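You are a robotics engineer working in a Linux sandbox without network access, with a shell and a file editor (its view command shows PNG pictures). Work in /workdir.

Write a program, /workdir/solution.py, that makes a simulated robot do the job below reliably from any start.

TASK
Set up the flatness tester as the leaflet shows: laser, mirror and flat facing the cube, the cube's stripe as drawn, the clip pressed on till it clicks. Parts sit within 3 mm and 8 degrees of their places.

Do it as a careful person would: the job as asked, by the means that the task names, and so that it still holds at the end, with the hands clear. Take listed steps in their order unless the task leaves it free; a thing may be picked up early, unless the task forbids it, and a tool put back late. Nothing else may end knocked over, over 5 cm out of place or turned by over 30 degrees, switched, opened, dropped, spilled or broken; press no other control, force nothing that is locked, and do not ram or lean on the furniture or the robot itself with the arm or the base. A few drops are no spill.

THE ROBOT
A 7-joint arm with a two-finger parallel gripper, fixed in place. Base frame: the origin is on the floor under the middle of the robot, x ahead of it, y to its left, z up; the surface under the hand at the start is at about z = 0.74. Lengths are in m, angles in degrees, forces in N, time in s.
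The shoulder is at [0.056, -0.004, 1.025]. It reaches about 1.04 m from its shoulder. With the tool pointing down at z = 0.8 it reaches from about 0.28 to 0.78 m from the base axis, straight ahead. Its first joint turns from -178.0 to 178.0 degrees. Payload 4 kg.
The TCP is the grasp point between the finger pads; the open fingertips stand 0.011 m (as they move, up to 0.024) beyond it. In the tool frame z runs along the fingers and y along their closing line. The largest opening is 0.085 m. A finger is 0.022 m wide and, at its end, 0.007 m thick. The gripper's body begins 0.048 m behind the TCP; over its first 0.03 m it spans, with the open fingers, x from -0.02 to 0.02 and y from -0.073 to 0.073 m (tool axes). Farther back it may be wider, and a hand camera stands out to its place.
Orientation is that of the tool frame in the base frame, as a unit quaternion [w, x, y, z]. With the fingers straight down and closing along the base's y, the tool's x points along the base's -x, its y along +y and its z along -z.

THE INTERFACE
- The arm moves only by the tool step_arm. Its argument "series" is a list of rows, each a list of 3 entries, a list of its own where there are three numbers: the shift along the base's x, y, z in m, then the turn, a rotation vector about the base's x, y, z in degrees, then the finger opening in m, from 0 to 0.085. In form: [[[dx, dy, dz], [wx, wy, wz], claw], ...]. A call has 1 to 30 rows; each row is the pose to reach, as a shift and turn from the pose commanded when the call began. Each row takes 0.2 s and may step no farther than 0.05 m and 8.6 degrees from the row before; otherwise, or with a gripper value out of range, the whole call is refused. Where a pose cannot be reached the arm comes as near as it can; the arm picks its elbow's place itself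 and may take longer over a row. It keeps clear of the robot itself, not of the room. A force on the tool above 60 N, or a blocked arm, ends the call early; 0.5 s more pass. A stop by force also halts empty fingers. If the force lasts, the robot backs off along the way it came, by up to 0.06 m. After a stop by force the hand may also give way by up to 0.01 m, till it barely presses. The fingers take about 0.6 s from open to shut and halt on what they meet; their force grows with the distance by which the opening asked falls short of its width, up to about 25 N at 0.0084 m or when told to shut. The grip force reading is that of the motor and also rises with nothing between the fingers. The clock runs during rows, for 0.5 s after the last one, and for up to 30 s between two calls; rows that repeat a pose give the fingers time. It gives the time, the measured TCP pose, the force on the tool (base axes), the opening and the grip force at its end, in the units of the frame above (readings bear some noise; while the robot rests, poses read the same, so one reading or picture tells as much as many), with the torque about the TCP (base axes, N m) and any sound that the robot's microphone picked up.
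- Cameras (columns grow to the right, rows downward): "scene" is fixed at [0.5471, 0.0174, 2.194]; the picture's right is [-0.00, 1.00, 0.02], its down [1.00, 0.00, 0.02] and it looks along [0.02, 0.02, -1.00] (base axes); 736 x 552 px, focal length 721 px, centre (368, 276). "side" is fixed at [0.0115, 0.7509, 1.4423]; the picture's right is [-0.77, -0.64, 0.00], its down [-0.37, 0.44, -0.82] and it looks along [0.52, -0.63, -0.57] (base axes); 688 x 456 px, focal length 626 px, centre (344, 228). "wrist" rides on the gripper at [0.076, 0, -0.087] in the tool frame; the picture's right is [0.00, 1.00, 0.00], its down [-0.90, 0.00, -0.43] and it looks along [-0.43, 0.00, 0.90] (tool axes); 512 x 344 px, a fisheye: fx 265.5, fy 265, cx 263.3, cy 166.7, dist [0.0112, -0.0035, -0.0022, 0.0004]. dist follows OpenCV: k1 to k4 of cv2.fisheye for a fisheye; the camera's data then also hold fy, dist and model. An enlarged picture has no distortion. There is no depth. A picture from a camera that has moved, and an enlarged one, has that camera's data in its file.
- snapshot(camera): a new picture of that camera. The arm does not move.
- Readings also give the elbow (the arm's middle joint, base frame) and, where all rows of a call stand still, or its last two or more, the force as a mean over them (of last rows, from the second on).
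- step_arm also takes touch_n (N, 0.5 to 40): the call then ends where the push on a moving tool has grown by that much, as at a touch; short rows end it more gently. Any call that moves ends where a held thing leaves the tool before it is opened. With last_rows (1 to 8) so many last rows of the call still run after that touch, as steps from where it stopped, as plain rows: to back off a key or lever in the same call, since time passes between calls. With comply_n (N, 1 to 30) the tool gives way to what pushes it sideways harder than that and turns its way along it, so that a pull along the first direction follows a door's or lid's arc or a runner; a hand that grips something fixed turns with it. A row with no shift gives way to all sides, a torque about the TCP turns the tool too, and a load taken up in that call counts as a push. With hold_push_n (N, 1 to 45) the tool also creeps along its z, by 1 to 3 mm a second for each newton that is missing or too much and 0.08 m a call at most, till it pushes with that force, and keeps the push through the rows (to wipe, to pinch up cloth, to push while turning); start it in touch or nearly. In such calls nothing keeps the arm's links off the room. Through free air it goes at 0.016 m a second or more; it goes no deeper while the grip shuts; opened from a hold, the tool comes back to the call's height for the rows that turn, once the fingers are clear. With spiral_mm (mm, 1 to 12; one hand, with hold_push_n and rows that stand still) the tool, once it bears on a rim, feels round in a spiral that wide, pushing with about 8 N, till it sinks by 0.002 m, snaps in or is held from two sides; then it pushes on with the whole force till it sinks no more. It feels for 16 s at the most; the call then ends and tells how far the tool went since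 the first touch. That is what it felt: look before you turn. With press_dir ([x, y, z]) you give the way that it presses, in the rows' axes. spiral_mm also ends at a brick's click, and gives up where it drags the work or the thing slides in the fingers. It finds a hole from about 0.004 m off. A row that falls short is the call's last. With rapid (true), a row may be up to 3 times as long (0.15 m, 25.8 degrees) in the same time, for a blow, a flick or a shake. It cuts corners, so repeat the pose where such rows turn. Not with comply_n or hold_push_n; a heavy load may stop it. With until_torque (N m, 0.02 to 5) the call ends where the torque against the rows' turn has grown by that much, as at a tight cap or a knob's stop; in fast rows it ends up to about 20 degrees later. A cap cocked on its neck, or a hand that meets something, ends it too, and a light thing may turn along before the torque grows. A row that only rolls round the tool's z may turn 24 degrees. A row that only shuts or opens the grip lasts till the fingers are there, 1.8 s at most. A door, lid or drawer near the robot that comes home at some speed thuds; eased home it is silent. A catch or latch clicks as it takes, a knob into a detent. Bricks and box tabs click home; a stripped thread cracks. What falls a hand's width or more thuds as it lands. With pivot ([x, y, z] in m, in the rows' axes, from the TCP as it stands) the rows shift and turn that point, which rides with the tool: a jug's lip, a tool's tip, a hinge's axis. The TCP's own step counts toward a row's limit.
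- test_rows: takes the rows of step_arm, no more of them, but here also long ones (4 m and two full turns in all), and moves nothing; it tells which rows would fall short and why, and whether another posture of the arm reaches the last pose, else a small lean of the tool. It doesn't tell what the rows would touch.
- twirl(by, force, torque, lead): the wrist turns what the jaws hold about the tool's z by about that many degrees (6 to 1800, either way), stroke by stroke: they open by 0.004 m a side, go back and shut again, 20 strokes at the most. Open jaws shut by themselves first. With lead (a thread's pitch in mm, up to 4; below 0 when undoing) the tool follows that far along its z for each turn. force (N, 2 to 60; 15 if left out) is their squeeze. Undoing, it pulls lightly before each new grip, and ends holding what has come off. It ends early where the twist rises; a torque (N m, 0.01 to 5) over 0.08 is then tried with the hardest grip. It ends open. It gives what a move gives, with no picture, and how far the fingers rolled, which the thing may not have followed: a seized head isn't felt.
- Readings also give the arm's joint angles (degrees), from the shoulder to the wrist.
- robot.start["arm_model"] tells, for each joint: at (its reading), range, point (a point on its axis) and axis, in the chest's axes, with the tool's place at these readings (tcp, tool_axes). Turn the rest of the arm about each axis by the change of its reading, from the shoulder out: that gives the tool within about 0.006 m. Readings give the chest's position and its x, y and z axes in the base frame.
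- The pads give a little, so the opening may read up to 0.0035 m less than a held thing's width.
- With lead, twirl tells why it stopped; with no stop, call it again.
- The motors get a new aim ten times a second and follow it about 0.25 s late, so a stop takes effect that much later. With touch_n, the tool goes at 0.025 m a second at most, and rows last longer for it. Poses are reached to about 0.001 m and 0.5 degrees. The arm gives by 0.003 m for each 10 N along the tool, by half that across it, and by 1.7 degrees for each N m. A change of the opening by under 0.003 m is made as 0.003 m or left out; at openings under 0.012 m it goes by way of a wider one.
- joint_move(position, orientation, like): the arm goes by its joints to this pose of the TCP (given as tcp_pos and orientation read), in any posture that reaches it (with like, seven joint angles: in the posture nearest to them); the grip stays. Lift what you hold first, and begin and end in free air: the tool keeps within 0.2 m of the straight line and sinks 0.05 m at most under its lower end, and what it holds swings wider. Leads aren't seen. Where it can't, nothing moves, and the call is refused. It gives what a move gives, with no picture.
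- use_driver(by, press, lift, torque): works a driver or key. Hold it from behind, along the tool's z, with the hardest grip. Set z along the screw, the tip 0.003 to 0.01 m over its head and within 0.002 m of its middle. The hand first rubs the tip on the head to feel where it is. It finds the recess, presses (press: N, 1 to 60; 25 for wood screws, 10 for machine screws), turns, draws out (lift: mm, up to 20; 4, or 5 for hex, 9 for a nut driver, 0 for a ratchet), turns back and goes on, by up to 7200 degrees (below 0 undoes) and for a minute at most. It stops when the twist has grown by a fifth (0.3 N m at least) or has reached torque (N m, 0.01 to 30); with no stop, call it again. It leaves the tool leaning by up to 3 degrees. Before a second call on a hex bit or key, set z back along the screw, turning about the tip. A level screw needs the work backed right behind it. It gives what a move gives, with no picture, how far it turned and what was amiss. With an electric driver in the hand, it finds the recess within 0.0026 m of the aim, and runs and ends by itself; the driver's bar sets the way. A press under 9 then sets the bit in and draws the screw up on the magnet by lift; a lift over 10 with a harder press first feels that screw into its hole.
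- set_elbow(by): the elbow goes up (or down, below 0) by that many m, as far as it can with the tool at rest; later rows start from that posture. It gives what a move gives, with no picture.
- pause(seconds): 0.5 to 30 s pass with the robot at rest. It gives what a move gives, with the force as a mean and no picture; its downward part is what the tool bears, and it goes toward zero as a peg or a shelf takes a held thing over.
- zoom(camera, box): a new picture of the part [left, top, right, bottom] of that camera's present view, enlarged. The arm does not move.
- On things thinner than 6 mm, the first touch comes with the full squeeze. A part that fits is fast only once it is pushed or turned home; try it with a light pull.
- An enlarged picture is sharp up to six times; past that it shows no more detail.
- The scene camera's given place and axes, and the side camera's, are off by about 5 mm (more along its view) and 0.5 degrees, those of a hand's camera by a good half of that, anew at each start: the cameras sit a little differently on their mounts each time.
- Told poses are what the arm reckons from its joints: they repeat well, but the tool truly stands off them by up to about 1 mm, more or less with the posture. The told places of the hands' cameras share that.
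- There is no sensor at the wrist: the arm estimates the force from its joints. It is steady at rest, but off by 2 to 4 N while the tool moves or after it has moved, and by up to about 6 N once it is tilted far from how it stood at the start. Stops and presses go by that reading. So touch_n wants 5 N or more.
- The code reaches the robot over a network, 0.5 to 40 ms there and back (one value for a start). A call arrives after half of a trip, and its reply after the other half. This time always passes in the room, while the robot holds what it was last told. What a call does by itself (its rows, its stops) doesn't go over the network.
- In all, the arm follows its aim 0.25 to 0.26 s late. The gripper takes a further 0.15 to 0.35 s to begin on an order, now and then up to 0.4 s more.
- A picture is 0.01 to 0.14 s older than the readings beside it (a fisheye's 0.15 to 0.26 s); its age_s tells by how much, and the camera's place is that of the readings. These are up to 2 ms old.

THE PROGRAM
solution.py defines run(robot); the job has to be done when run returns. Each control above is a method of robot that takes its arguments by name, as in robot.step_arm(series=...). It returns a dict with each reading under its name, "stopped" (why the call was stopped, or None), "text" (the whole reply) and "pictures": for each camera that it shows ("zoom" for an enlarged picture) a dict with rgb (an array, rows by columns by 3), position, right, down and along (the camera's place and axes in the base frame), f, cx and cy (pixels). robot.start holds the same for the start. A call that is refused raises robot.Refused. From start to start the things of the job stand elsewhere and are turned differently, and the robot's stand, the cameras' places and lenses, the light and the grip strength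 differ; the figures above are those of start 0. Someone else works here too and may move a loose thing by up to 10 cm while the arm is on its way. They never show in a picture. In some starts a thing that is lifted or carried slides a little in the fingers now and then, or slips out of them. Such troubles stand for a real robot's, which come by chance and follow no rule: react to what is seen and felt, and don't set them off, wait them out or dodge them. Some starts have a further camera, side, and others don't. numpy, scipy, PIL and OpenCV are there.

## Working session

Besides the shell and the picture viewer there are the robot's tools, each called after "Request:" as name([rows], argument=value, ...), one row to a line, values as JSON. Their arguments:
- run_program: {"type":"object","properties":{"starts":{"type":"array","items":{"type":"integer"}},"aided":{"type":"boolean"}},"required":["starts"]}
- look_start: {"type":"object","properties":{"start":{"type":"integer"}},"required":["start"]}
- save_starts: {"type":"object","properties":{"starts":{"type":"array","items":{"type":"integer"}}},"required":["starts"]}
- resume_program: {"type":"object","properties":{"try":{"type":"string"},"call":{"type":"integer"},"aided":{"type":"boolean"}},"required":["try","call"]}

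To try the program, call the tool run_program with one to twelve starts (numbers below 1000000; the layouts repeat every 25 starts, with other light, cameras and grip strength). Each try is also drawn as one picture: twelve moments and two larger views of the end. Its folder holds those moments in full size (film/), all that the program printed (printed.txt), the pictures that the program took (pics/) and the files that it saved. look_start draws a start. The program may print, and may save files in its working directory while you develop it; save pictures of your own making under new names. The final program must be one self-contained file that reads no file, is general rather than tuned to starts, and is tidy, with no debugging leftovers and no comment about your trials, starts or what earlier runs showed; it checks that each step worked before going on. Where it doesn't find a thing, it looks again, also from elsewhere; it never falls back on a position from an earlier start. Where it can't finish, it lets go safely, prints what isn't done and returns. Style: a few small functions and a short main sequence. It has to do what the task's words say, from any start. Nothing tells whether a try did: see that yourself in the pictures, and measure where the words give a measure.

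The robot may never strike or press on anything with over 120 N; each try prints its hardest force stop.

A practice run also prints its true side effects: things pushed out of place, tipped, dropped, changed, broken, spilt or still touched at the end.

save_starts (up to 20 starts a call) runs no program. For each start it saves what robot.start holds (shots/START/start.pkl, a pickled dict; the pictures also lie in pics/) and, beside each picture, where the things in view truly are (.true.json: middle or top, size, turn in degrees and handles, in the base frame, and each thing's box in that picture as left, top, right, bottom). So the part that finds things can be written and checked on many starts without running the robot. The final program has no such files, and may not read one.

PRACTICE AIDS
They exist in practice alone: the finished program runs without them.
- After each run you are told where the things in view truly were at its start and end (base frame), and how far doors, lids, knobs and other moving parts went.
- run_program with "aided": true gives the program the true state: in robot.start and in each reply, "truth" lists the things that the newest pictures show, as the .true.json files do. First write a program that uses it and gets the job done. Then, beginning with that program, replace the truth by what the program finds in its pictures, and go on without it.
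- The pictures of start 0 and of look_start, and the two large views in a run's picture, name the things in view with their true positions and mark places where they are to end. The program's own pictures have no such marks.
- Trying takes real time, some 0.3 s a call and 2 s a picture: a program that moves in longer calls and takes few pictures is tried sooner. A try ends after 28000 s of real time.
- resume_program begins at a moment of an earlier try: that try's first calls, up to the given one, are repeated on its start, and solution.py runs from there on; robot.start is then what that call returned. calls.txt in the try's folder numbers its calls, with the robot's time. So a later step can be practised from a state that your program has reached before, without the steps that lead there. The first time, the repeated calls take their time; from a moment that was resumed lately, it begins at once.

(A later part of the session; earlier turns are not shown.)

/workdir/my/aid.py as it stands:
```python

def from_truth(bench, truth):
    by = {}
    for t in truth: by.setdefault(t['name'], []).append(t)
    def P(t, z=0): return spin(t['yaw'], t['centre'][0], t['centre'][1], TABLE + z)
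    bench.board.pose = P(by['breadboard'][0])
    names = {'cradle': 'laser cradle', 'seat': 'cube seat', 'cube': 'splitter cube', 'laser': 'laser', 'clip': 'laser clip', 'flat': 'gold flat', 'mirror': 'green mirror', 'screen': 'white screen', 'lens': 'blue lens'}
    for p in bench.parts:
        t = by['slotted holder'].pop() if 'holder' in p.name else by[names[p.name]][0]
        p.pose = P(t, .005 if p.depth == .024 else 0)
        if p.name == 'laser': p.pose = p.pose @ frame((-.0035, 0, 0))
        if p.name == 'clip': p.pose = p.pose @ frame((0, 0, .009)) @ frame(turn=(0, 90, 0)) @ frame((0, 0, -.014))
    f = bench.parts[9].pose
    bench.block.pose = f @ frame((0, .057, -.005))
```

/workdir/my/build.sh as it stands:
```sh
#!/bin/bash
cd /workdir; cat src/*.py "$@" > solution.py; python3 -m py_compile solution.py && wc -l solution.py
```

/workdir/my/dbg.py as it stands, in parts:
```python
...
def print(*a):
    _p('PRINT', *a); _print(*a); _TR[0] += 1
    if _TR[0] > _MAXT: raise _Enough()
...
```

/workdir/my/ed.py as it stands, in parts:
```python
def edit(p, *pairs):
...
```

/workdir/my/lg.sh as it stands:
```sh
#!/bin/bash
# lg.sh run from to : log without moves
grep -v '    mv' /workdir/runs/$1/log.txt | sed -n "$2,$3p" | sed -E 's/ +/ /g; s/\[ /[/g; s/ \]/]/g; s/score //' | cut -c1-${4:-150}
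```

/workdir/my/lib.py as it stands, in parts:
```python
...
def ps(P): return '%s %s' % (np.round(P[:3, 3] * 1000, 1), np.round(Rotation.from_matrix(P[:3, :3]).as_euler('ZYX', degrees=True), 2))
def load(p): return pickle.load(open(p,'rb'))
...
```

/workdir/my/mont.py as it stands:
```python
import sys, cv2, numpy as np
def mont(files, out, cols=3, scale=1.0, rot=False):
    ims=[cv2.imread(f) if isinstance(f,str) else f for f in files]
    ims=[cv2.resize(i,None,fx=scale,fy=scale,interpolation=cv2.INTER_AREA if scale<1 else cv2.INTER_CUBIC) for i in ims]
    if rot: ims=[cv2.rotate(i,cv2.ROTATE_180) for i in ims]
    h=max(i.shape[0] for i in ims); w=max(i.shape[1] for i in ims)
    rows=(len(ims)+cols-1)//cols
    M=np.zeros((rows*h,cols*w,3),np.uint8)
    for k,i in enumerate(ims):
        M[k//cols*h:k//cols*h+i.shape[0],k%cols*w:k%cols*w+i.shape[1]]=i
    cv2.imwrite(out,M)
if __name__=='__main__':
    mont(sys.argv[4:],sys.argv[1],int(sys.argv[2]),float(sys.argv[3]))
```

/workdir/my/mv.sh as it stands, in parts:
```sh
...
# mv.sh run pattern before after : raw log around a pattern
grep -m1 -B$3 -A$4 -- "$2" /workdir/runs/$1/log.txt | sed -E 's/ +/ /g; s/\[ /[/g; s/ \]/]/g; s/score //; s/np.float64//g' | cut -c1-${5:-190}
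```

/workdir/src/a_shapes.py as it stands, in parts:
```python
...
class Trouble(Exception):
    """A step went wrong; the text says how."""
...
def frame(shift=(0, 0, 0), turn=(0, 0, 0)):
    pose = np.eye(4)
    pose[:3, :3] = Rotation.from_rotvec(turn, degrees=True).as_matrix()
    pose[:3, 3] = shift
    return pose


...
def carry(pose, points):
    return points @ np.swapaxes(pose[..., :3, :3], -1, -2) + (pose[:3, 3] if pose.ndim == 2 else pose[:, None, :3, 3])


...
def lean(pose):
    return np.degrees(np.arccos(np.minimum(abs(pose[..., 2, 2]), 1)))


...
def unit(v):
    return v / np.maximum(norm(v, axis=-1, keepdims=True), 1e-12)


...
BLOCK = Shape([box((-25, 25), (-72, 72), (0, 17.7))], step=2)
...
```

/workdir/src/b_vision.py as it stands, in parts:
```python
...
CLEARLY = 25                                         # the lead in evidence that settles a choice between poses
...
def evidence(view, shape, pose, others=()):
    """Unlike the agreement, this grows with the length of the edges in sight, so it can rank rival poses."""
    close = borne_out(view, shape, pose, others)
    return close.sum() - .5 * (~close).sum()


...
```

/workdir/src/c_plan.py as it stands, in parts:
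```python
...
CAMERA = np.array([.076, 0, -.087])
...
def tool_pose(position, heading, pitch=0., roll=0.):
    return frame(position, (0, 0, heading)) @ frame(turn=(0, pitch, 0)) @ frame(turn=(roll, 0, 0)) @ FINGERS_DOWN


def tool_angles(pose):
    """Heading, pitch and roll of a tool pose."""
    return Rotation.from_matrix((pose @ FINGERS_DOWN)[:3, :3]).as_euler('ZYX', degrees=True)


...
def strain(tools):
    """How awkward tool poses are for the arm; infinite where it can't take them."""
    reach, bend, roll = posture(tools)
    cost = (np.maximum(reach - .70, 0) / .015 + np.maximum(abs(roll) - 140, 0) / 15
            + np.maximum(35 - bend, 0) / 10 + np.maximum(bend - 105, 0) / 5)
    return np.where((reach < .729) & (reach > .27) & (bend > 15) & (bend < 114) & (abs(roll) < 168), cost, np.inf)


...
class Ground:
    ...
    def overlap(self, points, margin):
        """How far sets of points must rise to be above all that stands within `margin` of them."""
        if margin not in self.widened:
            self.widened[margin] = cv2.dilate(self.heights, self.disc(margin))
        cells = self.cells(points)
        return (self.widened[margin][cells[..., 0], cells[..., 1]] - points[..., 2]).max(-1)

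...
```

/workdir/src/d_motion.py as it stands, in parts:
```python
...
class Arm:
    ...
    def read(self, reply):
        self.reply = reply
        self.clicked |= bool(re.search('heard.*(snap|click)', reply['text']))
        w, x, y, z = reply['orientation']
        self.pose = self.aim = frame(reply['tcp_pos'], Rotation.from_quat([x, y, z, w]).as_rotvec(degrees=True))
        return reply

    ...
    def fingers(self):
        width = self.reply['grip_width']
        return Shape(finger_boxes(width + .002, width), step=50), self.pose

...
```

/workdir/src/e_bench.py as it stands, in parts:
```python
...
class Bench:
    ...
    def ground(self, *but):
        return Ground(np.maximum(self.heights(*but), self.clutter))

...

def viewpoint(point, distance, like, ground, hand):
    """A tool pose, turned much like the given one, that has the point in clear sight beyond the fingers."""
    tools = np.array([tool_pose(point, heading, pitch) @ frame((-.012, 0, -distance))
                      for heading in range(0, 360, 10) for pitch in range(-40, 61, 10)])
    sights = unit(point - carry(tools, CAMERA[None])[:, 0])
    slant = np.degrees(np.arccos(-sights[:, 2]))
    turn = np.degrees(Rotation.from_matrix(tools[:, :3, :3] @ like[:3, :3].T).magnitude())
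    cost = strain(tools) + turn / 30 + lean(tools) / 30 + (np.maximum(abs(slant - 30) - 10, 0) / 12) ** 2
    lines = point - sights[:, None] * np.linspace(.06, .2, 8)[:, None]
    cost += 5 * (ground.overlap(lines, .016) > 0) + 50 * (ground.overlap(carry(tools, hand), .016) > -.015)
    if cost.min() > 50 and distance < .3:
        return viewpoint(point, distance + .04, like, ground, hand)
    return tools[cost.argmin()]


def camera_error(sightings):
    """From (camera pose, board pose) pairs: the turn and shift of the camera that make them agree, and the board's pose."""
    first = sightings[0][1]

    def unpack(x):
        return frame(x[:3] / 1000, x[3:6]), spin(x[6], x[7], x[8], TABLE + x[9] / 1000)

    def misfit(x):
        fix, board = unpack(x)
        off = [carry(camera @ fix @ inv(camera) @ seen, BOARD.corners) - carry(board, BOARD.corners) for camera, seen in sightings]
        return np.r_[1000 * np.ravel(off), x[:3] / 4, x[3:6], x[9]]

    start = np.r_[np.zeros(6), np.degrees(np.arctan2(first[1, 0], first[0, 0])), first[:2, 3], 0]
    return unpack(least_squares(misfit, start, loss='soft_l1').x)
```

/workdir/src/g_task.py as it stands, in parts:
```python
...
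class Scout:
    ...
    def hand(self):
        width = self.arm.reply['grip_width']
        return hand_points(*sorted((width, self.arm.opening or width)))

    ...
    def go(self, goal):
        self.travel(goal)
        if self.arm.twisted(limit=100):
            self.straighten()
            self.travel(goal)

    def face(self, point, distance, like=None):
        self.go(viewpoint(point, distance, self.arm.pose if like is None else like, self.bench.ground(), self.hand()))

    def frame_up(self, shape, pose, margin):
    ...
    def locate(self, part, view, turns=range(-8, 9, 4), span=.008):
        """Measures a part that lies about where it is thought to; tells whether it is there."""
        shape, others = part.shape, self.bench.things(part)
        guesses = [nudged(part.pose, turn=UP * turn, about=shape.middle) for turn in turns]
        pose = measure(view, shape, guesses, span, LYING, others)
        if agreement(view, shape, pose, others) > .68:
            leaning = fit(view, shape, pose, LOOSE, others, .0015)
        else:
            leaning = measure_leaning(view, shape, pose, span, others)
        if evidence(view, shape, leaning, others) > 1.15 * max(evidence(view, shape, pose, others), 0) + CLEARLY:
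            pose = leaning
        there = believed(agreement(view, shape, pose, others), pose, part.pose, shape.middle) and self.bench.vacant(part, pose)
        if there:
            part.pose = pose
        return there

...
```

```bash
cd /workdir; grep -n -B4 PRINT runs/019_start11/log.txt | sed -E 's/ +/ /g; s/\[ /[/g; s/ \]/]/g; s/score //; s/np.float64//g' | cut -c1-260; echo; grep -n 'STRAIGHTEN\|UNTWIST\|-> J\|SURVEY\|LEVEL' runs/019_start11/log.txt
```

```text
692-[1176] fit#172 locate HOLDER 0.84/210 [701.3 33.2 755.3] [-177.4 0.2 -0.2] moved [-0.7 -0.8 -0.2] [0.2 -0.2 -0.2]
693-[1177] mv7 [619.7 53. 822.7] [-100 40 0] e [0.2 0.6 0.1] 0.2 F [2.6, -1.1, -0.7] w35.6 J [-26 54 -20 85 -31 51 116] t935 
694-[1179] fit#173 locate HOLDER 0.86/250 [629.3 108.7 756.] [-87.7 -0.1 0.2] moved [-0.2 -0.2 0.1] [-0.1 -0.2 -0.2]
695-[1183] mv22 [523.7 114.4 842.] [-162 52 -1] e [-106.6 -83.8 41.5] 39.2 F [2.3, 2.2, -1.5] w35.6 J [-37 87 -85 145 -36 -86 86] t940 ['out of reach, approached as far as the arm can: row 12 (row 12: joint 4 at its end (1 is at the shoulder); sho']
696:[1183] PRINT Looking again: the arm fell short
--
773-[1279] fit#199 locate HOLDER 0.84/208 [701.3 33.2 755.5] [-177.3 0.3 -0.3] moved [-0. -0.1 0.2] [0.1 -0.1 0.1]
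774-[1280] mv7 [619.1 52.7 822.1] [-100 40 0] e [-0. -0.1 -0.5] 0.4 F [3.4, -0.8, -1.6] w35.6 J [-36 58 -38 84 -12 47 101] t1040 
775-[1281] fit#200 locate HOLDER 0.86/226 [629.3 108.3 755.9] [-87.7 -0.2 0.1] moved [0.2 -0.9 0.1] [-0.1 -0.4 -0.2]
776-[1284] mv22 [523.8 114.8 842.1] [-161 52 0] e [-106.5 -83.4 41.6] 39.4 F [2.6, 0.3, -3.1] w35.6 J [-37 87 -85 145 -35 -86 86] t1044 ['out of reach, approached as far as the arm can: row 12 (row 12: joint 4 at its end (1 is at the shoulder); sho']
777:[1284] PRINT Looking again: the arm fell short
--
854-[1375] fit#226 locate HOLDER 0.86/213 [701.2 33.4 755.1] [-177.4 0.2 -0.4] moved [-0.1 0.2 -0.4] [0.1 0.1 -0.1]
855-[1377] mv7 [618.8 52.6 822.4] [-100 40 0] e [-0.2 -0. -0.4] 0.1 F [1.9, 0.0, -3.7] w35.6 J [-34 57 -34 85 -17 47 105] t1142 
856-[1378] fit#227 locate HOLDER 0.80/223 [629. 108.7 756.] [-87.6 -0.2 0.] moved [0. -0.4 -0.1] [-0.1 -0.4 -0.1]
857-[1380] mv22 [523.4 114.5 841.7] [-161 52 0] e [-106.9 -83.7 41.2] 39.4 F [2.6, 1.0, -2.8] w35.6 J [-37 87 -85 145 -36 -86 86] t1146 ['out of reach, approached as far as the arm can: row 12 (row 12: joint 4 at its end (1 is at the shoulder); sho']
858:[1380] PRINT Looking again: the arm fell short
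--
990-[1578] fit#272 locate CLEAR_PLATE 0.89/191 [697.5 174.8 768.] [2.1 -0.1 0.1] moved [0.5 -0.3 0.6] [-0. -0.1 -0.2]
991-[1578] FREE_HAND
992-[1579] mv2 [695.2 163.9 879.7] [-100 0 0] e [0.1 0.5 -0.3] 0.2 F [3.0, -0.6, -1.9] w35.6 J [13 56 -4 47 3 77 64] t1336 
993-[1581] mv16 [529.7 -0.4 1035.8] [180 15 0] e [0.6 -0.4 -0.5] 0.4 F [1.4, 1.7, -0.9] w85.2 J [7 13 9 96 -3 57 3] t1340 
994:[1581] PRINT The flatness tester is set up.

3:[   0] STRAIGHTEN
5:[   3] UNTWIST
6:[   4]  -> J [-0.9, 12.6, -0.8, 95.9, -0.1, 56.6, 0.2]
8:[   4] SURVEY
302:[ 736] LEVEL laser
375:[ 843] LEVEL laser
628:[1096] LEVEL laser
699:[1184] STRAIGHTEN
701:[1187] UNTWIST
702:[1194]  -> J [-2.7, 12.6, -3.1, 96.1, 0.8, 56.2, -0.7]
710:[1202] LEVEL laser
780:[1285] STRAIGHTEN
782:[1288] UNTWIST
783:[1292]  -> J [-2.8, 12.6, -3.1, 96.0, 0.6, 56.4, -0.3]
791:[1300] LEVEL laser
861:[1381] STRAIGHTEN
863:[1383] UNTWIST
864:[1390]  -> J [-3.0, 12.7, -3.4, 96.0, 0.7, 56.5, -0.4]
868:[1393] SURVEY
915:[1489] LEVEL laser
```

```bash
cd /workdir; grep -v '    mv' runs/019_start3/log.txt | grep -n 'PRINT\|SURVEY\|FIND \|-> \|IDENT\|LOOK_' | sed -E 's/ +/ /g; s/\[ /[/g; s/ \]/]/g' | head -90 | cut -c1-150
```

```text
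4:[10] -> J [-0.2, 12.5, 0.1, 96.2, -0.1, 56.2, 0.3]
6:[10] SURVEY
14:[107] FIND slotted block
15:[132] IDENTIFY slotted block
20:[158] -> identify True [679.4 -110.5 741.2] [-87.3 -0.5 -5.7] 
21:[158] -> find None [679.4 -110.5 741.2] [-87.3 -0.5 -5.7] 
22:[158] FIND flat
23:[205] IDENTIFY flat
28:[224] -> identify False [637.5 -113.4 758.2] [-89. 7.9 12.9] 
29:[224] LOOK_AROUND
30:[248] IDENTIFY flat
33:[256] -> identify False [620.3 -111.8 751.5] [-86.9 -0.4 -5.8] 
34:[256] IDENTIFY flat
37:[260] -> identify False [700.7 -108.5 743.8] [93.6 0.2 -0.6] 
38:[260] IDENTIFY flat
41:[264] -> identify False [618.6 -112.6 752.] [-86.5 -0.4 -5.8] 
42:[264] IDENTIFY flat
45:[268] -> identify False [622.3 -112.2 757.7] [-86.5 0. 0.] 
46:[268] IDENTIFY flat
49:[274] -> identify False [699.8 -108.7 742.9] [-86.5 -0. 0.3] 
50:[305] IDENTIFY flat
53:[317] -> identify False [620.3 -111.8 751.5] [-86.9 -0.4 -5.8] 
54:[317] IDENTIFY flat
57:[323] -> identify False [700.7 -108.4 743.9] [-86.4 -0. 0.3] 
58:[323] IDENTIFY flat
61:[329] -> identify False [656.8 -111.8 747.8] [-86.7 -0.5 -5.7] 
62:[329] IDENTIFY flat
65:[335] -> identify False [665.2 -140.9 775.3] [-153.5 -89.9 67.2] 
66:[378] IDENTIFY flat
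69:[390] -> identify False [620.3 -111.8 751.5] [-86.9 -0.4 -5.8] 
70:[390] IDENTIFY flat
73:[395] -> identify False [700.3 -109. 743.8] [-86.5 -0.1 0.3] 
74:[395] IDENTIFY flat
77:[400] -> identify False [656.8 -111.8 747.8] [-86.7 -0.5 -5.7] 
78:[400] IDENTIFY flat
81:[406] -> identify False [629.8 -112.4 782.9] [93.1 -0. -0.] 
82:[537] IDENTIFY flat
87:[557] -> identify False [621.8 -110.9 749.8] [-88.5 6.8 -4.6] unsure
88:[557] IDENTIFY flat
91:[563] -> identify False [618.6 -112.6 752.] [-86.5 -0.4 -5.8] unsure
92:[563] IDENTIFY flat
95:[569] -> identify False [622.3 -112.2 757.7] [-86.5 0. 0.] unsure
96:[569] IDENTIFY flat
99:[575] -> identify False [696.7 -109.5 744.5] [-86.4 -0.5 -5.7] unsure
100:[575] PRINT Looking again: the flat was not found
104:[580] SURVEY
107:[651] FIND flat
108:[757] IDENTIFY flat
111:[775] -> identify False [621.2 -115.4 749.9] [-88.6 -0.3 -5.6] unsure
112:[775] LOOK_AROUND
113:[809] IDENTIFY flat
116:[823] -> identify False [619.9 -112.9 749.4] [-86.6 -0.2 -5.9] unsure
117:[823] IDENTIFY flat
120:[826] -> identify False [623.7 -113.2 757.1] [93.4 -0.1 -0.] unsure
121:[826] IDENTIFY flat
124:[830] -> identify False [625.3 -117.1 757.7] [-86.7 -0. -0.] unsure
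125:[830] IDENTIFY flat
128:[834] -> identify False [625. -111.9 757.9] [-86.7 -0. -0.] unsure
129:[834] IDENTIFY flat
132:[838] -> identify False [700.3 -108.7 742.8] [-86.5 0. 0.3] unsure
133:[841] IDENTIFY flat
136:[847] -> identify False [619.9 -112.9 749.4] [-86.6 -0.2 -5.9] unsure
137:[847] IDENTIFY flat
140:[851] -> identify False [623.7 -113.2 757.1] [93.4 -0.1 -0.] unsure
141:[851] IDENTIFY flat
144:[855] -> identify False [656.8 -111.7 745.9] [-86.8 -0.3 -5.8] unsure
145:[855] IDENTIFY flat
148:[860] -> identify False [699.4 -108.9 742.2] [-86.6 -0.1 0.1] unsure
149:[881] IDENTIFY flat
152:[895] -> identify False [619.9 -112.9 749.4] [-86.6 -0.2 -5.9] unsure
153:[895] IDENTIFY flat
155:[898] -> identify False [656.8 -111.7 745.9] [-86.8 -0.3 -5.8] unsure
156:[898] IDENTIFY flat
159:[902] -> identify False [635.3 -143.5 780.3] [-175.5 -5.9 98.7] unsure
160:[902] IDENTIFY flat
162:[906] -> identify False [699.4 -109.3 742.4] [-86.5 -0.1 -0.] unsure
163:[911] IDENTIFY flat
166:[917] -> identify False [621.2 -115.4 749.9] [-88.6 -0.3 -5.6] unsure
167:[917] IDENTIFY flat
170:[921] -> identify False [625.3 -117.1 757.7] [-86.7 -0. -0.] unsure
171:[921] IDENTIFY flat
174:[925] -> identify False [625. -111.9 757.9] [-86.7 -0. -0.] unsure
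175:[925] IDENTIFY flat
178:[928] -> identify False [700.4 -108.6 742.6] [-86.5 -0. 0.3] unsure
179:[928] PRINT Looking again: the flat was not found
183:[932] SURVEY
186:[946] -> J [-0.3, 12.5, -0.3, 96.2, 0.2, 56.3, 0.1]
189:[1003] FIND flat
190:[1106] IDENTIFY flat
193:[1124] -> identify True [623.4 -113.5 742.3] [-86.7 -0. -0.] 
```

```bash
cd /workdir; my/lg.sh 019_start3 7 34 170; ls runs/019_start3 | head -30; python3 my/mont.py /tmp/m.png 3 0.55 $(ls runs/019_start3/f00[7-9]*.jpg runs/019_start3/f01[0-2]*.jpg)
```

```text
[52] FIND_BOARD
[59] fit#1 sight_board BOARD 0.98/630 [685.2 95.8 742.3] [-87.1 -0.8 0.4] moved [-1. -9.5 0.9] [-0.9 0.9 179.2]
[62] fit#2 sight_board BOARD 0.97/587 [683.9 100.7 742.5] [-87. -0.4 0.1] moved [-1.3 4.9 0.2] [0.2 -0.6 -179.9]
[65] fit#3 sight_board BOARD 0.98/683 [685.2 104.5 742.6] [-87. 0.3 0.5] moved [1.3 3.7 0.1] [-0.8 -0.5 180.]
[68] fit#4 sight_board BOARD 0.97/603 [685.4 103.6 743.3] [-87. 0.3 0.8] moved [0.1 -0.9 0.7] [1.3 0.6 -180.]
[72] fit#5 sight_board BOARD 0.95/546 [680. 104.1 742.8] [-87.1 0.6 -0.2] moved [-5.2 0.5 -0.5] [0.3 -0.9 179.9]
[75] fit#6 sight_board BOARD 0.98/680 [679.6 105.3 743.7] [-87.1 0.5 -0.1] moved [-0.4 1.2 0.9] [-0.2 0.8 -180.]
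[107] FIND slotted block
[132] IDENTIFY slotted block
[150] fit#7 locate BLOCK 0.52/83 [679.5 -112.3 741.7] [-86.5 -0.1 0.1] moved [-0.3 -3.3 2.3] [-0.1 -0.1 -0.1]
[152] fit#8 lean BLOCK 0.69/155 [679.6 -110.2 741.2] [-85.9 0.3 -5.9] moved [1. 2.1 -0.6] [-0. 6. 0.7]
[155] fit#9 locate BLOCK 0.44/49 [679.4 -110.1 741.2] [-86.9 0. -5.9] moved [-0.1 0.1 0.1] [-0.2 -0. -1.]
[158] fit#10 lean BLOCK 0.69/156 [679.4 -110.5 741.2] [-87.3 -0.5 -5.7] moved [-0. -0.3 -0.] [-0.5 -0.2 -0.4]
[158] -> identify True [679.4 -110.5 741.2] [-87.3 -0.5 -5.7] 
[158] -> find None [679.4 -110.5 741.2] [-87.3 -0.5 -5.7] 
[158] FIND flat
[205] IDENTIFY flat
[218] fit#11 locate FACED_PLATE 0.42/23 [628.5 -121.2 758.3] [-86.5 -0.4 0.1] moved [6.1 -9.2 0.7] [0.1 -0.7 -180.]
[219] fit#12 lean FACED_PLATE 0.68/81 [637.5 -113.4 758.2] [-89. 7.9 12.9] moved [4. 4.5 -0.9] [8.8 -12.5 -3.3]
[222] fit#13 locate FACED_PLATE 0.44/35 [638.7 -101.9 759.3] [-89.5 7.9 12.6] moved [1.3 11.6 1.1] [0. 0.3 -0.5]
[224] fit#14 lean FACED_PLATE 0.93/125 [623.7 -114.4 742.4] [-86.8 0. 0.] moved [-10. -9.4 -16.1] [-8.3 12.3 3.6]
[224] -> identify False [637.5 -113.4 758.2] [-89. 7.9 12.9] 
[224] LOOK_AROUND
[248] IDENTIFY flat
[254] fit#15 locate FACED_PLATE 0.43/32 [630.4 -115.2 749.5] [93.4 -0.4 -5.9] moved [5.4 -4. -2.1] [-0. -0.1 0.3]
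[256] fit#16 lean FACED_PLATE 0.78/84 [614.7 -104.3 739.4] [90.4 -10.5 9.3] moved [-9.6 7. -10.6] [9.6 15.5 -1.6]
[256] -> identify False [620.3 -111.8 751.5] [-86.9 -0.4 -5.8] 
[256] IDENTIFY flat
calls.txt
end.pkl
f001_sight_board_BOARD.jpg
f002_sight_board_BOARD.jpg
f003_sight_board_BOARD.jpg
f004_sight_board_BOARD.jpg
f005_sight_board_BOARD.jpg
f006_sight_board_BOARD.jpg
f007_locate_BLOCK.jpg
f008_lean_BLOCK.jpg
f009_locate_BLOCK.jpg
f010_lean_BLOCK.jpg
f011_locate_FACED_PLATE.jpg
f012_lean_FACED_PLATE.jpg
f013_locate_FACED_PLATE.jpg
f014_lean_FACED_PLATE.jpg
f015_locate_FACED_PLATE.jpg
f016_lean_FACED_PLATE.jpg
f017_locate_FACED_PLATE.jpg
f018_lean_FACED_PLATE.jpg
f019_locate_FACED_PLATE.jpg
f020_lean_FACED_PLATE.jpg
f021_locate_FACED_PLATE.jpg
f022_lean_FACED_PLATE.jpg
f023_locate_FACED_PLATE.jpg
f024_lean_FACED_PLATE.jpg
f025_locate_FACED_PLATE.jpg
f026_lean_FACED_PLATE.jpg
f027_locate_FACED_PLATE.jpg
f028_lean_FACED_PLATE.jpg
```

View /tmp/m.png

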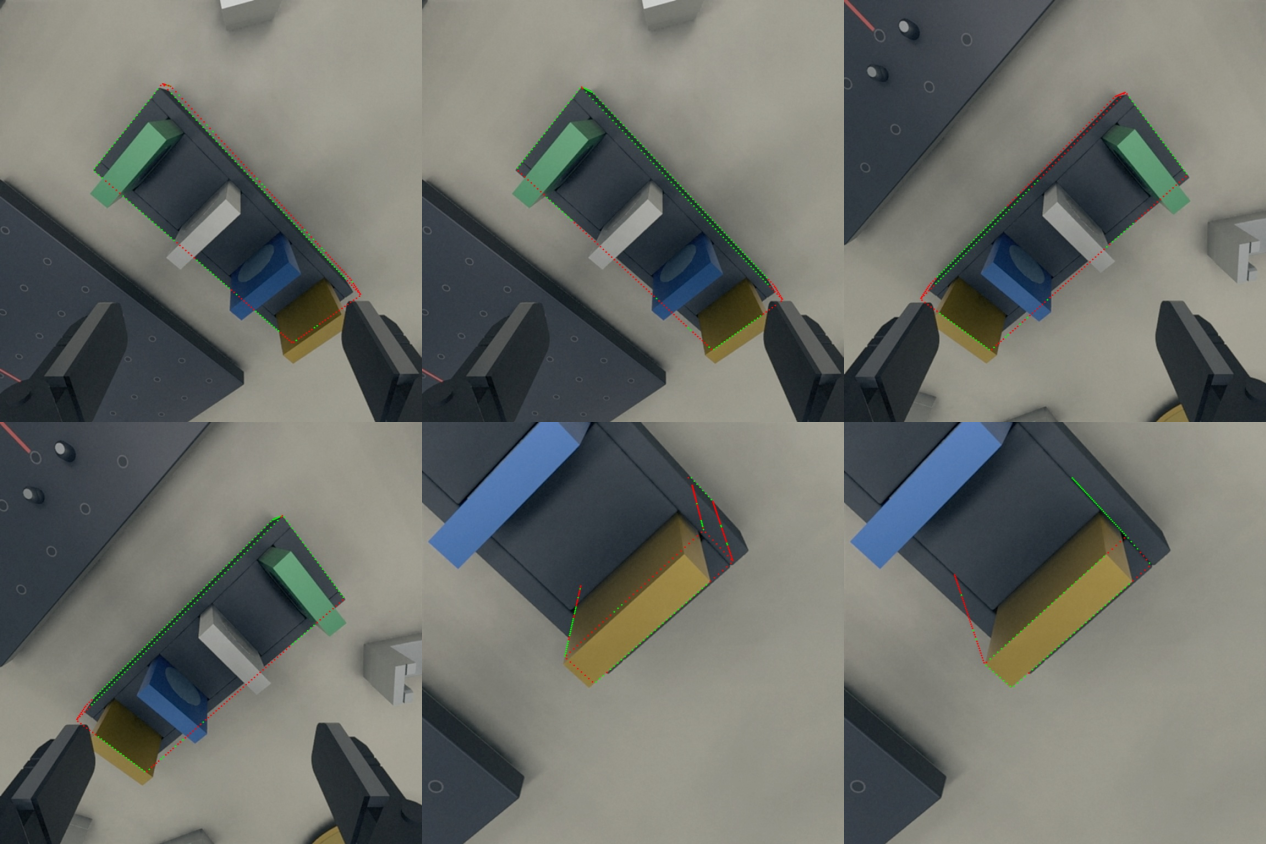

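```bash
cd /workdir; ls shots; python3 - <<'E'
import json,glob
for d in sorted(glob.glob('shots/*'),key=lambda s:int(s.split('/')[1])):
    seen={}
    for f in glob.glob(d+'/**/*.true.json',recursive=True):
        t=json.load(open(f))
        t=t if isinstance(t,list) else t.get('things',t)
        for o in t:
            if o.get('name') in('slotted block','gold flat','breadboard'): seen[o['name']]=o.get('size')
    print(d,seen)
E
```

```text
0
1
10
11
2
3
4
5
6
7
8
9
shots/0 {'breadboard': [0.28, 0.19, 0.024], 'gold flat': [0.036, 0.008, 0.046], 'slotted block': [0.05, 0.144, 0.018]}
shots/1 {'breadboard': [0.28, 0.19, 0.024], 'gold flat': [0.036, 0.008, 0.046], 'slotted block': [0.05, 0.144, 0.018]}
shots/2 {'breadboard': [0.28, 0.19, 0.024], 'gold flat': [0.036, 0.008, 0.046]}
shots/3 {'breadboard': [0.28, 0.19, 0.024], 'gold flat': [0.036, 0.008, 0.046], 'slotted block': [0.05, 0.144, 0.018]}
shots/4 {'breadboard': [0.28, 0.19, 0.024], 'gold flat': [0.036, 0.008, 0.046]}
shots/5 {'breadboard': [0.28, 0.19, 0.024], 'gold flat': [0.036, 0.008, 0.046]}
shots/6 {'breadboard': [0.28, 0.19, 0.024], 'gold flat': [0.036, 0.008, 0.046]}
shots/7 {'breadboard': [0.28, 0.19, 0.024], 'gold flat': [0.036, 0.008, 0.046]}
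shots/8 {'breadboard': [0.28, 0.19, 0.024], 'gold flat': [0.036, 0.008, 0.046]}
shots/9 {'breadboard': [0.28, 0.19, 0.024], 'gold flat': [0.036, 0.008, 0.046], 'slotted block': [0.05, 0.144, 0.018]}
shots/10 {'breadboard': [0.28, 0.19, 0.024], 'gold flat': [0.036, 0.008, 0.046], 'slotted block': [0.05, 0.144, 0.018]}
shots/11 {'breadboard': [0.28, 0.19, 0.024], 'gold flat': [0.036, 0.008, 0.046]}
```

```bash
cd /workdir; grep -h 'BLOCK' runs/01[5-9]*/log.txt | sed -E 's/ +/ /g; s/\[ /[/g; s/ \]/]/g; s/score //' | cut -c1-110 | head -70; cat my/lib.py
```

```text
[113] fit#7 locate BLOCK 0.46/55 [629.7 -113.4 740.1] [-86.6 -0.2 -0.1] moved [0.2 -2.6 -0.1] [-0.2 0. -0.1]
[114] fit#8 lean BLOCK 0.82/210 [629.7 -111.3 739.2] [-86.6 0. -0.2] moved [0. 2. -1.] [0.3 0.1 0.]
[117] fit#9 locate BLOCK 0.38/23 [626.1 -109.9 738.9] [-86.6 0. -0.2] moved [-3.5 1.3 -0.3] [0. -0. -0.]
[118] fit#10 lean BLOCK 0.82/211 [628.9 -111.9 739.6] [-86.7 -0.1 -0.3] moved [2.8 -1.9 0.7] [-0.1 0.1 -0.1]
[120] fit#7 locate BLOCK 0.82/210 [680.8 -110.1 739.5] [93.7 -0.1 -0.] moved [1.7 -0.5 -0.4] [-0.1 0.1 -179.9]
[124] fit#8 locate BLOCK 0.84/217 [680.6 -110.5 739.5] [93.7 -0.1 0.] moved [-0.2 -0.3 0.] [-0. 0.1 0.]
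[726] fit#75 locate BLOCK 0.96/211 [680.6 -109.4 738.7] [93.6 0.1 -0.1] moved [-0.1 1. -0.8] [-0.1 -0.1 -0.1]
[776] fit#90 locate BLOCK 0.94/147 [680.8 -109.3 739.4] [93.6 0.1 -0.1] moved [0.2 0.1 0.7] [-0. -0. 0.]
[75] fit#2 locate BLOCK 0.95/208 [680.8 -108.6 739.1] [93.6 0.1 -0.2] moved [-0. 0.7 -0.3] [0.1 -0.1 0.]
[221] fit#7 locate BLOCK 0.82/207 [611.3 -242.7 739.5] [-88.2 -0.1 -0.1] moved [0.8 -0.2 0.1] [-0.1 0. 0.1]
[224] fit#8 locate BLOCK 0.36/13 [607. -240. 740.2] [-88.4 0.2 -0.1] moved [-4.3 2.7 0.7] [0.3 0. -0.2]
[228] fit#9 lean BLOCK 0.70/159 [607.2 -242.6 739.2] [-88.4 -0.2 -0.] moved [0.2 -2.5 -0.9] [-0.4 -0.1 0.]
[1223] fit#50 locate BLOCK 0.39/20 [611.3 -240.6 739.3] [-88.4 0. -0.] moved [4. 1.9 0.1] [0.2 0. -0.1]
[1226] fit#51 lean BLOCK 0.96/215 [611.4 -244.9 739.1] [-88.4 -0.7 0.] moved [0.1 -4.1 -0.1] [-0.7 -0.1 0.]
[1976] fit#191 locate BLOCK 0.96/261 [610.9 -243.6 738.9] [-88.7 -0.8 0.1] moved [-0.5 1.2 -0.3] [-0.1 -0.1 -0
[215] fit#7 locate BLOCK 0.80/204 [556.2 -154.2 737.9] [-109.8 0.3 -0.1] moved [-1.1 0.6 -1.7] [0.1 0.1 0.3]
[218] fit#8 locate BLOCK 0.80/198 [555.5 -155.1 737.5] [-110.1 0.2 -0.1] moved [-0.7 -0.9 -0.3] [-0.1 0.1 -0.3
[1931] fit#163 locate BLOCK 0.95/261 [556.5 -154.5 738.] [-110. 0. 0.] moved [1. 0.6 0.5] [-0.2 -0.1 0.2]
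[2028] fit#166 locate BLOCK 0.47/61 [555.5 -157.2 737.8] [-109.9 0.1 0.] moved [-1. -2.7 -0.3] [0. -0. 0.]
[2029] fit#167 lean BLOCK 0.95/262 [556.4 -154.8 737.5] [-110. -0. 0.2] moved [0.8 2.5 -0.3] [-0.2 -0.1 -0.1]
[2424] fit#219 locate BLOCK 0.95/262 [556.6 -155.1 738.7] [-109.8 0. 0.2] moved [0.3 -0.3 1.3] [0. 0. 0.2]
[217] fit#7 locate BLOCK 0.82/207 [705.1 -94.4 738.3] [92.6 0. 0.2] moved [0. 0.3 -0.7] [-0.1 -0.1 -179.9]
[220] fit#8 locate BLOCK 0.83/215 [705.5 -95.2 738.6] [92.5 0.1 0.2] moved [0.4 -0.8 0.3] [-0.1 -0. -0.1]
[1897] fit#168 locate BLOCK 0.97/259 [705.9 -95.2 738.9] [92.4 0.3 -0.1] moved [0.3 0.1 0.3] [-0.2 -0.3 -0.1]
[1993] fit#173 locate BLOCK 0.96/268 [705.7 -95.2 738.4] [92.4 0.3 -0.2] moved [-0.2 -0. -0.6] [-0. -0.1 -0.]
[208] fit#7 locate BLOCK 0.81/206 [725.4 -155.8 740.2] [-95.8 0.1 -0.1] moved [0.9 -0.8 0.7] [0. 0. 0.2]
[211] fit#8 locate BLOCK 0.84/216 [725.2 -156.3 740.2] [-96. 0.1 -0.2] moved [-0.2 -0.5 -0.] [-0.1 0.1 -0.2]
[217] fit#7 locate BLOCK 0.82/212 [629.1 -135.1 739.7] [-97.2 0. -0.1] moved [0. 0.6 -0.5] [0. 0.1 -0.]
[220] fit#8 locate BLOCK 0.82/210 [629.9 -135.9 739.7] [-97.1 -0.1 -0.1] moved [0.8 -0.9 0.] [-0.1 0. 0.]
[210] fit#7 locate BLOCK 0.82/210 [550.4 -59. 739.6] [-109.7 -0.1 -0.1] moved [0.4 0.4 -0.5] [0.1 0.1 0.]
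[214] fit#8 locate BLOCK 0.84/218 [549.7 -60.2 739.2] [-109.8 -0.1 -0.2] moved [-0.7 -1.2 -0.4] [-0. 0.1 -0.1]
[211] fit#7 locate BLOCK 0.83/213 [606.4 -158.8 738.9] [-78.4 0. -0.1] moved [-0.7 -0.9 -1.] [-0.1 0.1 0.3]
[214] fit#8 locate BLOCK 0.72/168 [600.3 -160.5 737.2] [-78.4 0. -0.1] moved [-6.1 -1.7 -1.7] [-0. -0. -0.1]
[215] fit#7 locate BLOCK 0.80/200 [614.3 -112.8 738.] [-79.3 0. -0.1] moved [-0.1 0.9 -1.3] [-0.1 0.1 0.2]
[220] fit#8 locate BLOCK 0.80/201 [614.6 -114.1 738.2] [-79.6 -0.3 -0.1] moved [0.3 -1.3 0.2] [-0.3 0. -0.3]
[1260] fit#49 locate BLOCK 0.96/212 [614.4 -111.9 736.7] [-79.3 -0.1 -0.1] moved [-0.2 2.2 -1.5] [0.1 -0. 0.3]
[140] fit#7 locate BLOCK 0.79/196 [611.2 -242.8 739.6] [91.6 0.1 0.1] moved [-0.2 -0.8 -0.2] [-0.1 -0.1 -179.9
[143] fit#8 locate BLOCK 0.35/11 [607. -239.9 739.3] [91.6 -0.1 0.1] moved [-4.2 2.9 -0.2] [0.2 0. 0.]
[144] fit#9 lean BLOCK 0.70/158 [607.1 -242.4 739.1] [91.6 0.2 -0.1] moved [0.1 -2.4 -0.3] [-0.4 -0.2 0.]
[145] fit#7 locate BLOCK 0.80/199 [556.3 -154.8 739.1] [70.9 -0.1 -0.] moved [-0.4 1.5 -1.] [0.1 0.4 -179.7]
[148] fit#8 locate BLOCK 0.79/198 [556.1 -155.7 739.2] [70.6 0.2 0.1] moved [-0.1 -0.8 0.1] [-0.3 0.2 -0.3]
[142] fit#7 locate BLOCK 0.80/201 [706.2 -94.8 740.2] [93.2 0. 0.2] moved [0.4 -1.2 0.5] [-0.2 -0.1 -179.8]
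[145] fit#8 locate BLOCK 0.82/213 [706. -94.6 740.5] [93.1 0.1 0.2] moved [-0.2 0.2 0.3] [-0.1 0. -0.2]
[1455] fit#229 locate BLOCK 0.98/277 [704.7 -94.1 738.3] [93.1 0. 0.3] moved [-1.3 0.4 -2.1] [0.1 0.1 0.]
[150] fit#7 locate BLOCK 0.52/83 [679.5 -112.3 741.7] [-86.5 -0.1 0.1] moved [-0.3 -3.3 2.3] [-0.1 -0.1 -0.1]
[152] fit#8 lean BLOCK 0.69/155 [679.6 -110.2 741.2] [-85.9 0.3 -5.9] moved [1. 2.1 -0.6] [-0. 6. 0.7]
[155] fit#9 locate BLOCK 0.44/49 [679.4 -110.1 741.2] [-86.9 0. -5.9] moved [-0.1 0.1 0.1] [-0.2 -0. -1.]
[158] fit#10 lean BLOCK 0.69/156 [679.4 -110.5 741.2] [-87.3 -0.5 -5.7] moved [-0. -0.3 -0.] [-0.5 -0.2 -0.4]
[650] fit#52 locate BLOCK 0.49/71 [678. -108.1 739.5] [-87.2 -0.2 -5.6] moved [-1.5 2.4 -1.8] [0.3 -0.1 0.1]
[651] fit#53 lean BLOCK 0.67/149 [678.2 -109.9 739.2] [-87.2 -0.3 -5.8] moved [0.2 -1.8 -0.2] [-0.1 0.3 -0.]
[1002] fit#89 locate BLOCK 0.68/150 [678.5 -109.7 741.5] [-86.9 0. -6.] moved [0.4 0.2 2.3] [0.3 0.2 0.3]
[1003] fit#90 lean BLOCK 0.81/203 [679.7 -109.9 735.5] [-86.7 0.4 -0.2] moved [0.3 -0.3 -6.] [0.7 -5.8 0.3]
import pickle,sys,time,json,glob
exec(''.join(open(f).read() for f in sorted(glob.glob('/workdir/src/*.py'))))
np.set_printoptions(precision=2, suppress=True, linewidth=200)
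def ps(P): return '%s %s' % (np.round(P[:3, 3] * 1000, 1), np.round(Rotation.from_matrix(P[:3, :3]).as_euler('ZYX', degrees=True), 2))
def load(p): return pickle.load(open(p,'rb'))
def view_of(f):
    return View(f['pic'],f['cam'],[(Shape([s*1000 for s in sol],step=50),p) for sol,p in f['blinds']])
def others_of(f): return [(globals()[n],p) for n,p in f['others'] if n]
def draw(view, shape, pose, others=(), k=1.5):
    im = cv2.resize(np.ascontiguousarray(view.rgb[..., ::-1]), None, fx=k, fy=k, interpolation=cv2.INTER_CUBIC)
    im = np.clip(255 * (im / 255.) ** .7, 0, 255).astype(np.uint8)
    seen, px, n = view.outline(shape, pose, others)
    ok = np.abs(edge_offsets(view, px, n, 3)) < max(.8, .00025 / view.pixel_size(pose[:3, 3]))
    for p, o in zip(px, ok): cv2.circle(im, tuple(np.rint(((p + .5) * k - .5) * 16).astype(int)), 14, (0, 255, 0) if o else (0, 0, 255), -1, cv2.LINE_AA, 4)
    return im
sys.path.insert(0,'/workdir/my')
from mont import mont
def survey_of(st, told=False):
    s=load(f'/workdir/runs/012_start{st}/survey.pkl'); sh=Shape(finger_boxes(.085,.085),step=50)
    return s,[View(d['pic'],d['tool']@s['told' if told else 'mount'],[(sh,d['tool'])]) for d in s['views']]
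exec(open('/workdir/my/aid.py').read())
def hm_image(H,top=.12):
    im=cv2.applyColorMap(np.clip((H-TABLE)/top*255,0,255).astype(np.uint8),cv2.COLORMAP_TURBO); return im
```

```bash
cd /workdir; cat > my/t30.py <<'E'
exec(open('/workdir/my/lib.py').read())
for st in (1,3,10,11):
  for R in sorted(glob.glob('runs/01[5-9]_start%d'%st)):
    try: e=load(R+'/end.pkl'); F=load(R+'/fits.pkl')
    except Exception as x: continue
    if 'mount' not in e:
        try: v=load(sorted(glob.glob(R+'/survey*.pkl'))[-1])['views'][0]; e['mount']=inv(v['tool'])@v['cam']
        except: continue
    print(R, ps(e['mount']), 'board', ps(e['board'][0]))
    print('   tools', [np.round(tool_angles(f['blinds'][0][1])).astype(int).tolist()+[int(1000*f['cam'][2,3]-740)] for f in F[:6] if f['caller']=='sight_board'])
E
python3 my/t30.py
```

```text
runs/018_start1 [ 73.1  -1.6 -78.3] [ 90.07   0.36 -25.68] board [647.5  35.9 739.4] [-93.01  -0.    -0.  ]
   tools [[90, 30, 0, 323], [90, 0, 0, 224], [-150, 30, 0, 296], [180, 0, 0, 222], [-90, 0, 0, 223], [-100, 30, 0, 331]]
runs/019_start1 [ 73.4  -1.3 -78.8] [ 90.12   0.26 -25.62] board [676.  -30.7 739.7] [-92.36  -0.    -0.  ]
   tools [[90, 0, 0, 336], [90, 0, 0, 223], [180, 0, 0, 303], [180, 0, 0, 222], [-90, 0, 0, 224], [-90, 0, 0, 343]]
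runs/015_start3 [ 73.4   2.3 -84.4] [ 90.16   0.1  -26.01] board [681.1 101.2 739.8] [-87.48  -0.     0.  ]
   tools [[110, 30, 0, 324], [100, 30, 0, 222], [-170, 20, 0, 302], [-170, 10, 0, 225], [-80, 10, 0, 225], [-80, 10, 0, 344]]
runs/017_start3 [ 73.4   2.3 -84.4] [ 90.16   0.1  -26.01] board [682.7 101.6 740.7] [-87.43  -0.    -0.  ]
   tools [[180, 0, 0, 293]]
runs/019_start3 [ 73.3   2.2 -81.4] [ 90.39   0.21 -26.15] board [681.5 100.5 736.9] [-87.67   0.     0.  ]
   tools [[100, 0, 0, 336], [100, 20, 0, 226], [-170, 10, 0, 304], [-170, 10, 0, 225], [-80, 10, 0, 226], [-80, 20, 0, 340]]
runs/018_start10 [ 76.    1.4 -84.7] [ 90.13   0.15 -25.48] board [617.  103.1 739. ] [-87.59  -0.    -0.  ]
   tools [[100, 30, 0, 324], [100, 0, 0, 216], [160, 40, 0, 270], [-170, 0, 0, 215], [-80, 0, 0, 216], [-80, 30, 0, 325]]
runs/019_start10 [ 77.2   0.9 -85.9] [ 89.54   0.15 -25.63] board [616.6 101.6 739.7] [-87.13  -0.    -0.  ]
   tools [[100, 0, 0, 335], [100, 0, 0, 216], [-170, 0, 0, 296], [-170, 0, 0, 216], [-80, 0, 0, 215], [-80, 0, 0, 335]]
runs/018_start11 [ 75.7  -0.2 -90.2] [ 90.17  -0.25 -25.91] board [697.4 141.9 739.6] [-88.15  -0.    -0.  ]
   tools [[120, 30, 0, 323], [100, 0, 0, 214], [160, 30, 0, 285], [-170, 0, 0, 212], [-80, 0, 0, 209], [-90, 30, 0, 319]]
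runs/019_start11 [ 76.7  -1.1 -91.7] [ 89.7   -0.23 -25.92] board [698.3 141.3 740.1] [-87.5  -0.   -0. ]
   tools [[90, -10, 0, 317], [100, 0, 0, 209], [-170, 0, 0, 290], [-170, 0, 0, 209], [-80, 0, 0, 210], [-70, -10, 0, 314]]
```

```bash
cd /workdir; cat > /tmp/e.py <<'E'
exec(open('my/ed.py').read())
edit('src/e_bench.py',
(('def viewpoint(point','def camera_error'),'''def viewpoint(point, distance, like, ground, hand):
    """A tool pose, turned much like the given one, that has the point in clear sight beyond the fingers."""
    aims = np.array([tool_pose(point, heading, pitch) for heading in range(0, 360, 10) for pitch in range(-40, 61, 10)])
    backs = np.array([0, .015, .03, .06, .12, .2])
    tools = np.vstack([aims @ frame((-.012, 0, -distance - back)) for back in backs])
    sights = unit(point - carry(tools, CAMERA[None])[:, 0])
    slant = np.degrees(np.arccos(-sights[:, 2]))
    turn = np.degrees(Rotation.from_matrix(tools[:, :3, :3] @ like[:3, :3].T).magnitude())
    blocked = ground.overlap(point - sights[:, None] * np.linspace(.06, .2, 8)[:, None], .016) > 0
    costs = (strain(tools) + turn / 30 + (np.maximum(abs(slant - 30) - 10, 0) / 12) ** 2 + 5 * blocked
             + np.repeat(backs, len(aims)) / .04)
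    for k in np.argsort(costs)[:np.isfinite(costs).sum()]:
        if ground.overlap(carry(tools[k], hand), .016) < -.015:
            return tools[k]
    raise Trouble('a place is out of sight')


'''))
edit('src/g_task.py',
('''        self.go(viewpoint(point, distance, self.arm.pose if like is None else like, self.bench.ground(), self.hand()))
''','''        like = tool_pose(point, tool_angles(self.arm.pose)[0]) if like is None else like
        self.go(viewpoint(point, distance, like, self.bench.ground(), self.hand()))
'''))
E
cat my/ed.py; python3 /tmp/e.py; sed -n '/^def viewpoint/,/^def camera_error/p' src/e_bench.py | tail -5
cat > my/t31.py <<'E'
exec(open('/workdir/my/lib.py').read())
import inspect
src=open('/workdir/src/e_bench.py').read(); src=src[src.index('def camera_error'):]
for st in (1,3,10,11):
  for R in sorted(glob.glob('runs/01[5-9]_start%d'%st)):
    try: F=load(R+'/fits.pkl')
    except Exception as x: continue
    S=[f for f in F[:6] if f['caller']=='sight_board']
    if len(S)<6: continue
    out=[]
    for w in (1,4,10):
        exec(src.replace('x[3:6], x[9]]','x[3:6], %d * x[9]]'%w))
        fix,b=camera_error([(f['cam'],f['pose']) for f in S]); m=inv(S[0]['blinds'][0][1])@S[0]['cam']@fix
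        out.append('%s z%.1f'%(np.round(m[:3,3]*1000,1),b[2,3]*1000))
    print(R[5:],*out)
E
python3 my/t31.py
```

```text
def edit(p, *pairs):
    p='/workdir/'+p; s=open(p).read()
    for a,b in pairs:
        if isinstance(a,tuple):
            i=s.index(a[0]); j=s.index(a[1],i) if a[1] else len(s); s=s[:i]+b+s[j:]
        else:
            assert s.count(a)==1,(p,a,s.count(a)); s=s.replace(a,b)
    open(p,'w').write(s)
            return tools[k]
    raise Trouble('a place is out of sight')


def camera_error(sightings):
018_start1 [ 72.6  -1.3 -78.7] z740.1 [ 72.6  -1.3 -78.6] z740.0 [ 72.6  -1.3 -78.6] z740.0
019_start1 [ 73.4  -1.3 -78.8] z740.3 [ 73.4  -1.3 -78.6] z740.0 [ 73.4  -1.3 -78.5] z740.0
015_start3 [ 73.4   2.3 -84.4] z739.9 [ 73.4   2.3 -84.5] z740.0 [ 73.4   2.3 -84.5] z740.0
019_start3 [ 73.3   2.2 -81.4] z737.1 [ 73.9   2.2 -84.1] z739.9 [ 74.    2.2 -84.2] z740.0
018_start10 [ 76.    1.4 -84.7] z738.5 [ 76.1   1.4 -85.6] z739.4 [ 76.2   1.4 -86.1] z739.9
019_start10 [ 77.2   0.9 -85.9] z740.1 [ 77.2   0.9 -85.8] z740.0 [ 77.2   0.9 -85.8] z740.0
018_start11 [ 75.7  -0.2 -90.2] z739.2 [ 75.7  -0.2 -90.8] z739.9 [ 75.8  -0.2 -90.9] z740.0
019_start11 [ 76.7  -1.1 -91.7] z740.5 [ 76.7  -1.1 -91.3] z740.0 [ 76.7  -1.1 -91.2] z740.0
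```

```bash
cd /workdir; cat > /tmp/e.py <<'E'
exec(open('my/ed.py').read())
edit('src/e_bench.py',('x[3:6], x[9]]','x[3:6], 4 * x[9]]'))
edit('src/g_task.py',
('''        if evidence(view, shape, leaning, others) > 1.15 * max(evidence(view, shape, pose, others), 0) + CLEARLY:
            pose = leaning
''','''        better = evidence(view, shape, leaning, others) > 1.15 * max(evidence(view, shape, pose, others), 0) + CLEARLY
        if better and (shape is not BLOCK or lean(leaning) < 2):
            pose = leaning
'''))
E
python3 /tmp/e.py; for d in runs/*/; do if [ -s $d/printed.txt ]; then t=$(grep -h -i 'again\|moved\|not where' $d/printed.txt | cut -c1-70 | sed 's/Looking again: //' | head -4 | tr '\n' ';'); [ -n "$t" ] && echo "$(basename $d): $t"; fi; done | cut -c1-220
```

```text
007_start0: [  60]  fit#1 calibrate BOARD score 0.97 [462.9  84.5 739. ] [148.4  -;[  64]  fit#2 calibrate BOARD score 0.96 [466.2  83.8 739.6] [148.3   ;[  70]  fit#3 calibrate BOARD score 0.97 [466.6  86.1 736.7] [148.
008_start0: [  48]  fit#1 calibrate BOARD score 0.97 [461.6  85.9 738. ] [148.6  -;[  52]  fit#2 calibrate BOARD score 0.97 [463.4  84.9 736.9] [148.6  -;[  57]  fit#3 calibrate BOARD score 0.97 [467.6  83.4 739.1] [148.
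013_start0: the mirror was not found;the cradle was not found;the cube is not in the hand as it was;stopped in row 5: the held thing left the tool; the com;
013_start11: the seat is not where it was;the seat has slid too far in the fingers;the board was not found;the board is not where it was;
013_start3: the mirror was not found;the clip did not stay where it was put;the clip was not found;there is no room to grip the cradle;
013_start4: the clip has slid too far in the fingers;
013_start5: the lens was not found;there is no room to grip the cradle;there is no room to grip the cradle;there is no room to grip the cradle;
013_start6: the arm fell short;the arm fell short;the arm fell short;the arm fell short;
015_start3: stopped in row 17: the held thing left the tool; the co;there is no room to grip the clip;there is no room to grip the clip;there is no room to grip the clip;
018_start1: the board is not where it was;the flat holder has slid too far in the fingers;the laser has left its place;the cradle is not where it was;
018_start10: the laser has left its place;the cradle is not where it was;the cradle was not found;the arm fell short;
018_start11: the laser has left its place;the cradle is not where it was;the cradle was not found;the arm fell short;
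018_start7: stopped in row 9: the held thing left the tool; the com;
018_start9: the board is not where it was;the arm fell short;
019_start10: the flat is not in the hand as it was;
019_start11: the arm fell short;the arm fell short;the arm fell short;
019_start3: the flat was not found;the flat was not found;
```

```bash
cd /workdir; for r in 018_start1 018_start9 013_start11 013_start3 013_start0; do echo == $r; f=runs/$r/log.txt; [ -f $f ] || f=runs/$r/printed.txt; n=$(grep -n 'not where it was\|did not stay\|cradle was not found' $f | head -1 | cut -d: -f1); head -$n $f | grep 'INSTALL\|PICK\|INSERT\|PRINT' | tail -4 | cut -c1-80; head -$n $f | grep '    mv' | tail -1 | grep -o ' t[0-9]* '; done; ls runs/019_start1 | grep -v '^f[0-9]'; head -5 runs/019_start1/calls.txt | cut -c1-150
```

```text
== 018_start1
[1077] INSTALL cradle
[1079] PICK cradle
[1089] INSERT
[1096] PRINT Looking again: the board is not where it was
 t437 
== 018_start9
[1075] INSTALL cradle
[1077] PICK cradle
[1085] INSERT
[1091] PRINT Looking again: the board is not where it was
 t442 
== 013_start11
[ 840] INSERT
[ 856] INSTALL seat
[ 858] PICK seat
[ 864] PRINT Looking again: the seat is not where it was
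 t391 
== 013_start3
[1358] PICK clip
[1420] PICK clip
[1446] INSERT
[1478] PRINT Looking again: the clip did not stay where it was put
 t713 
== 013_start0
[ 554] PRINT Looking again: the mirror was not found
[1112] PRINT Looking again: the cradle was not found
 t447 
calls.txt
end.pkl
film
film.png
fits.pkl
log.txt
pics
printed.txt
solution.py
survey1.pkl
1 0.9 s step_arm
2 7.4 s step_arm
3 8.3 s step_arm
4 8.3 s snapshot
5 10.4 s step_arm
```

```bash
cd /workdir; my/build.sh my/dbg.py; df -h /workdir | tail -1
```

```text
1595 solution.py
/dev/vda        252G  7.3G   74G   9% /
```

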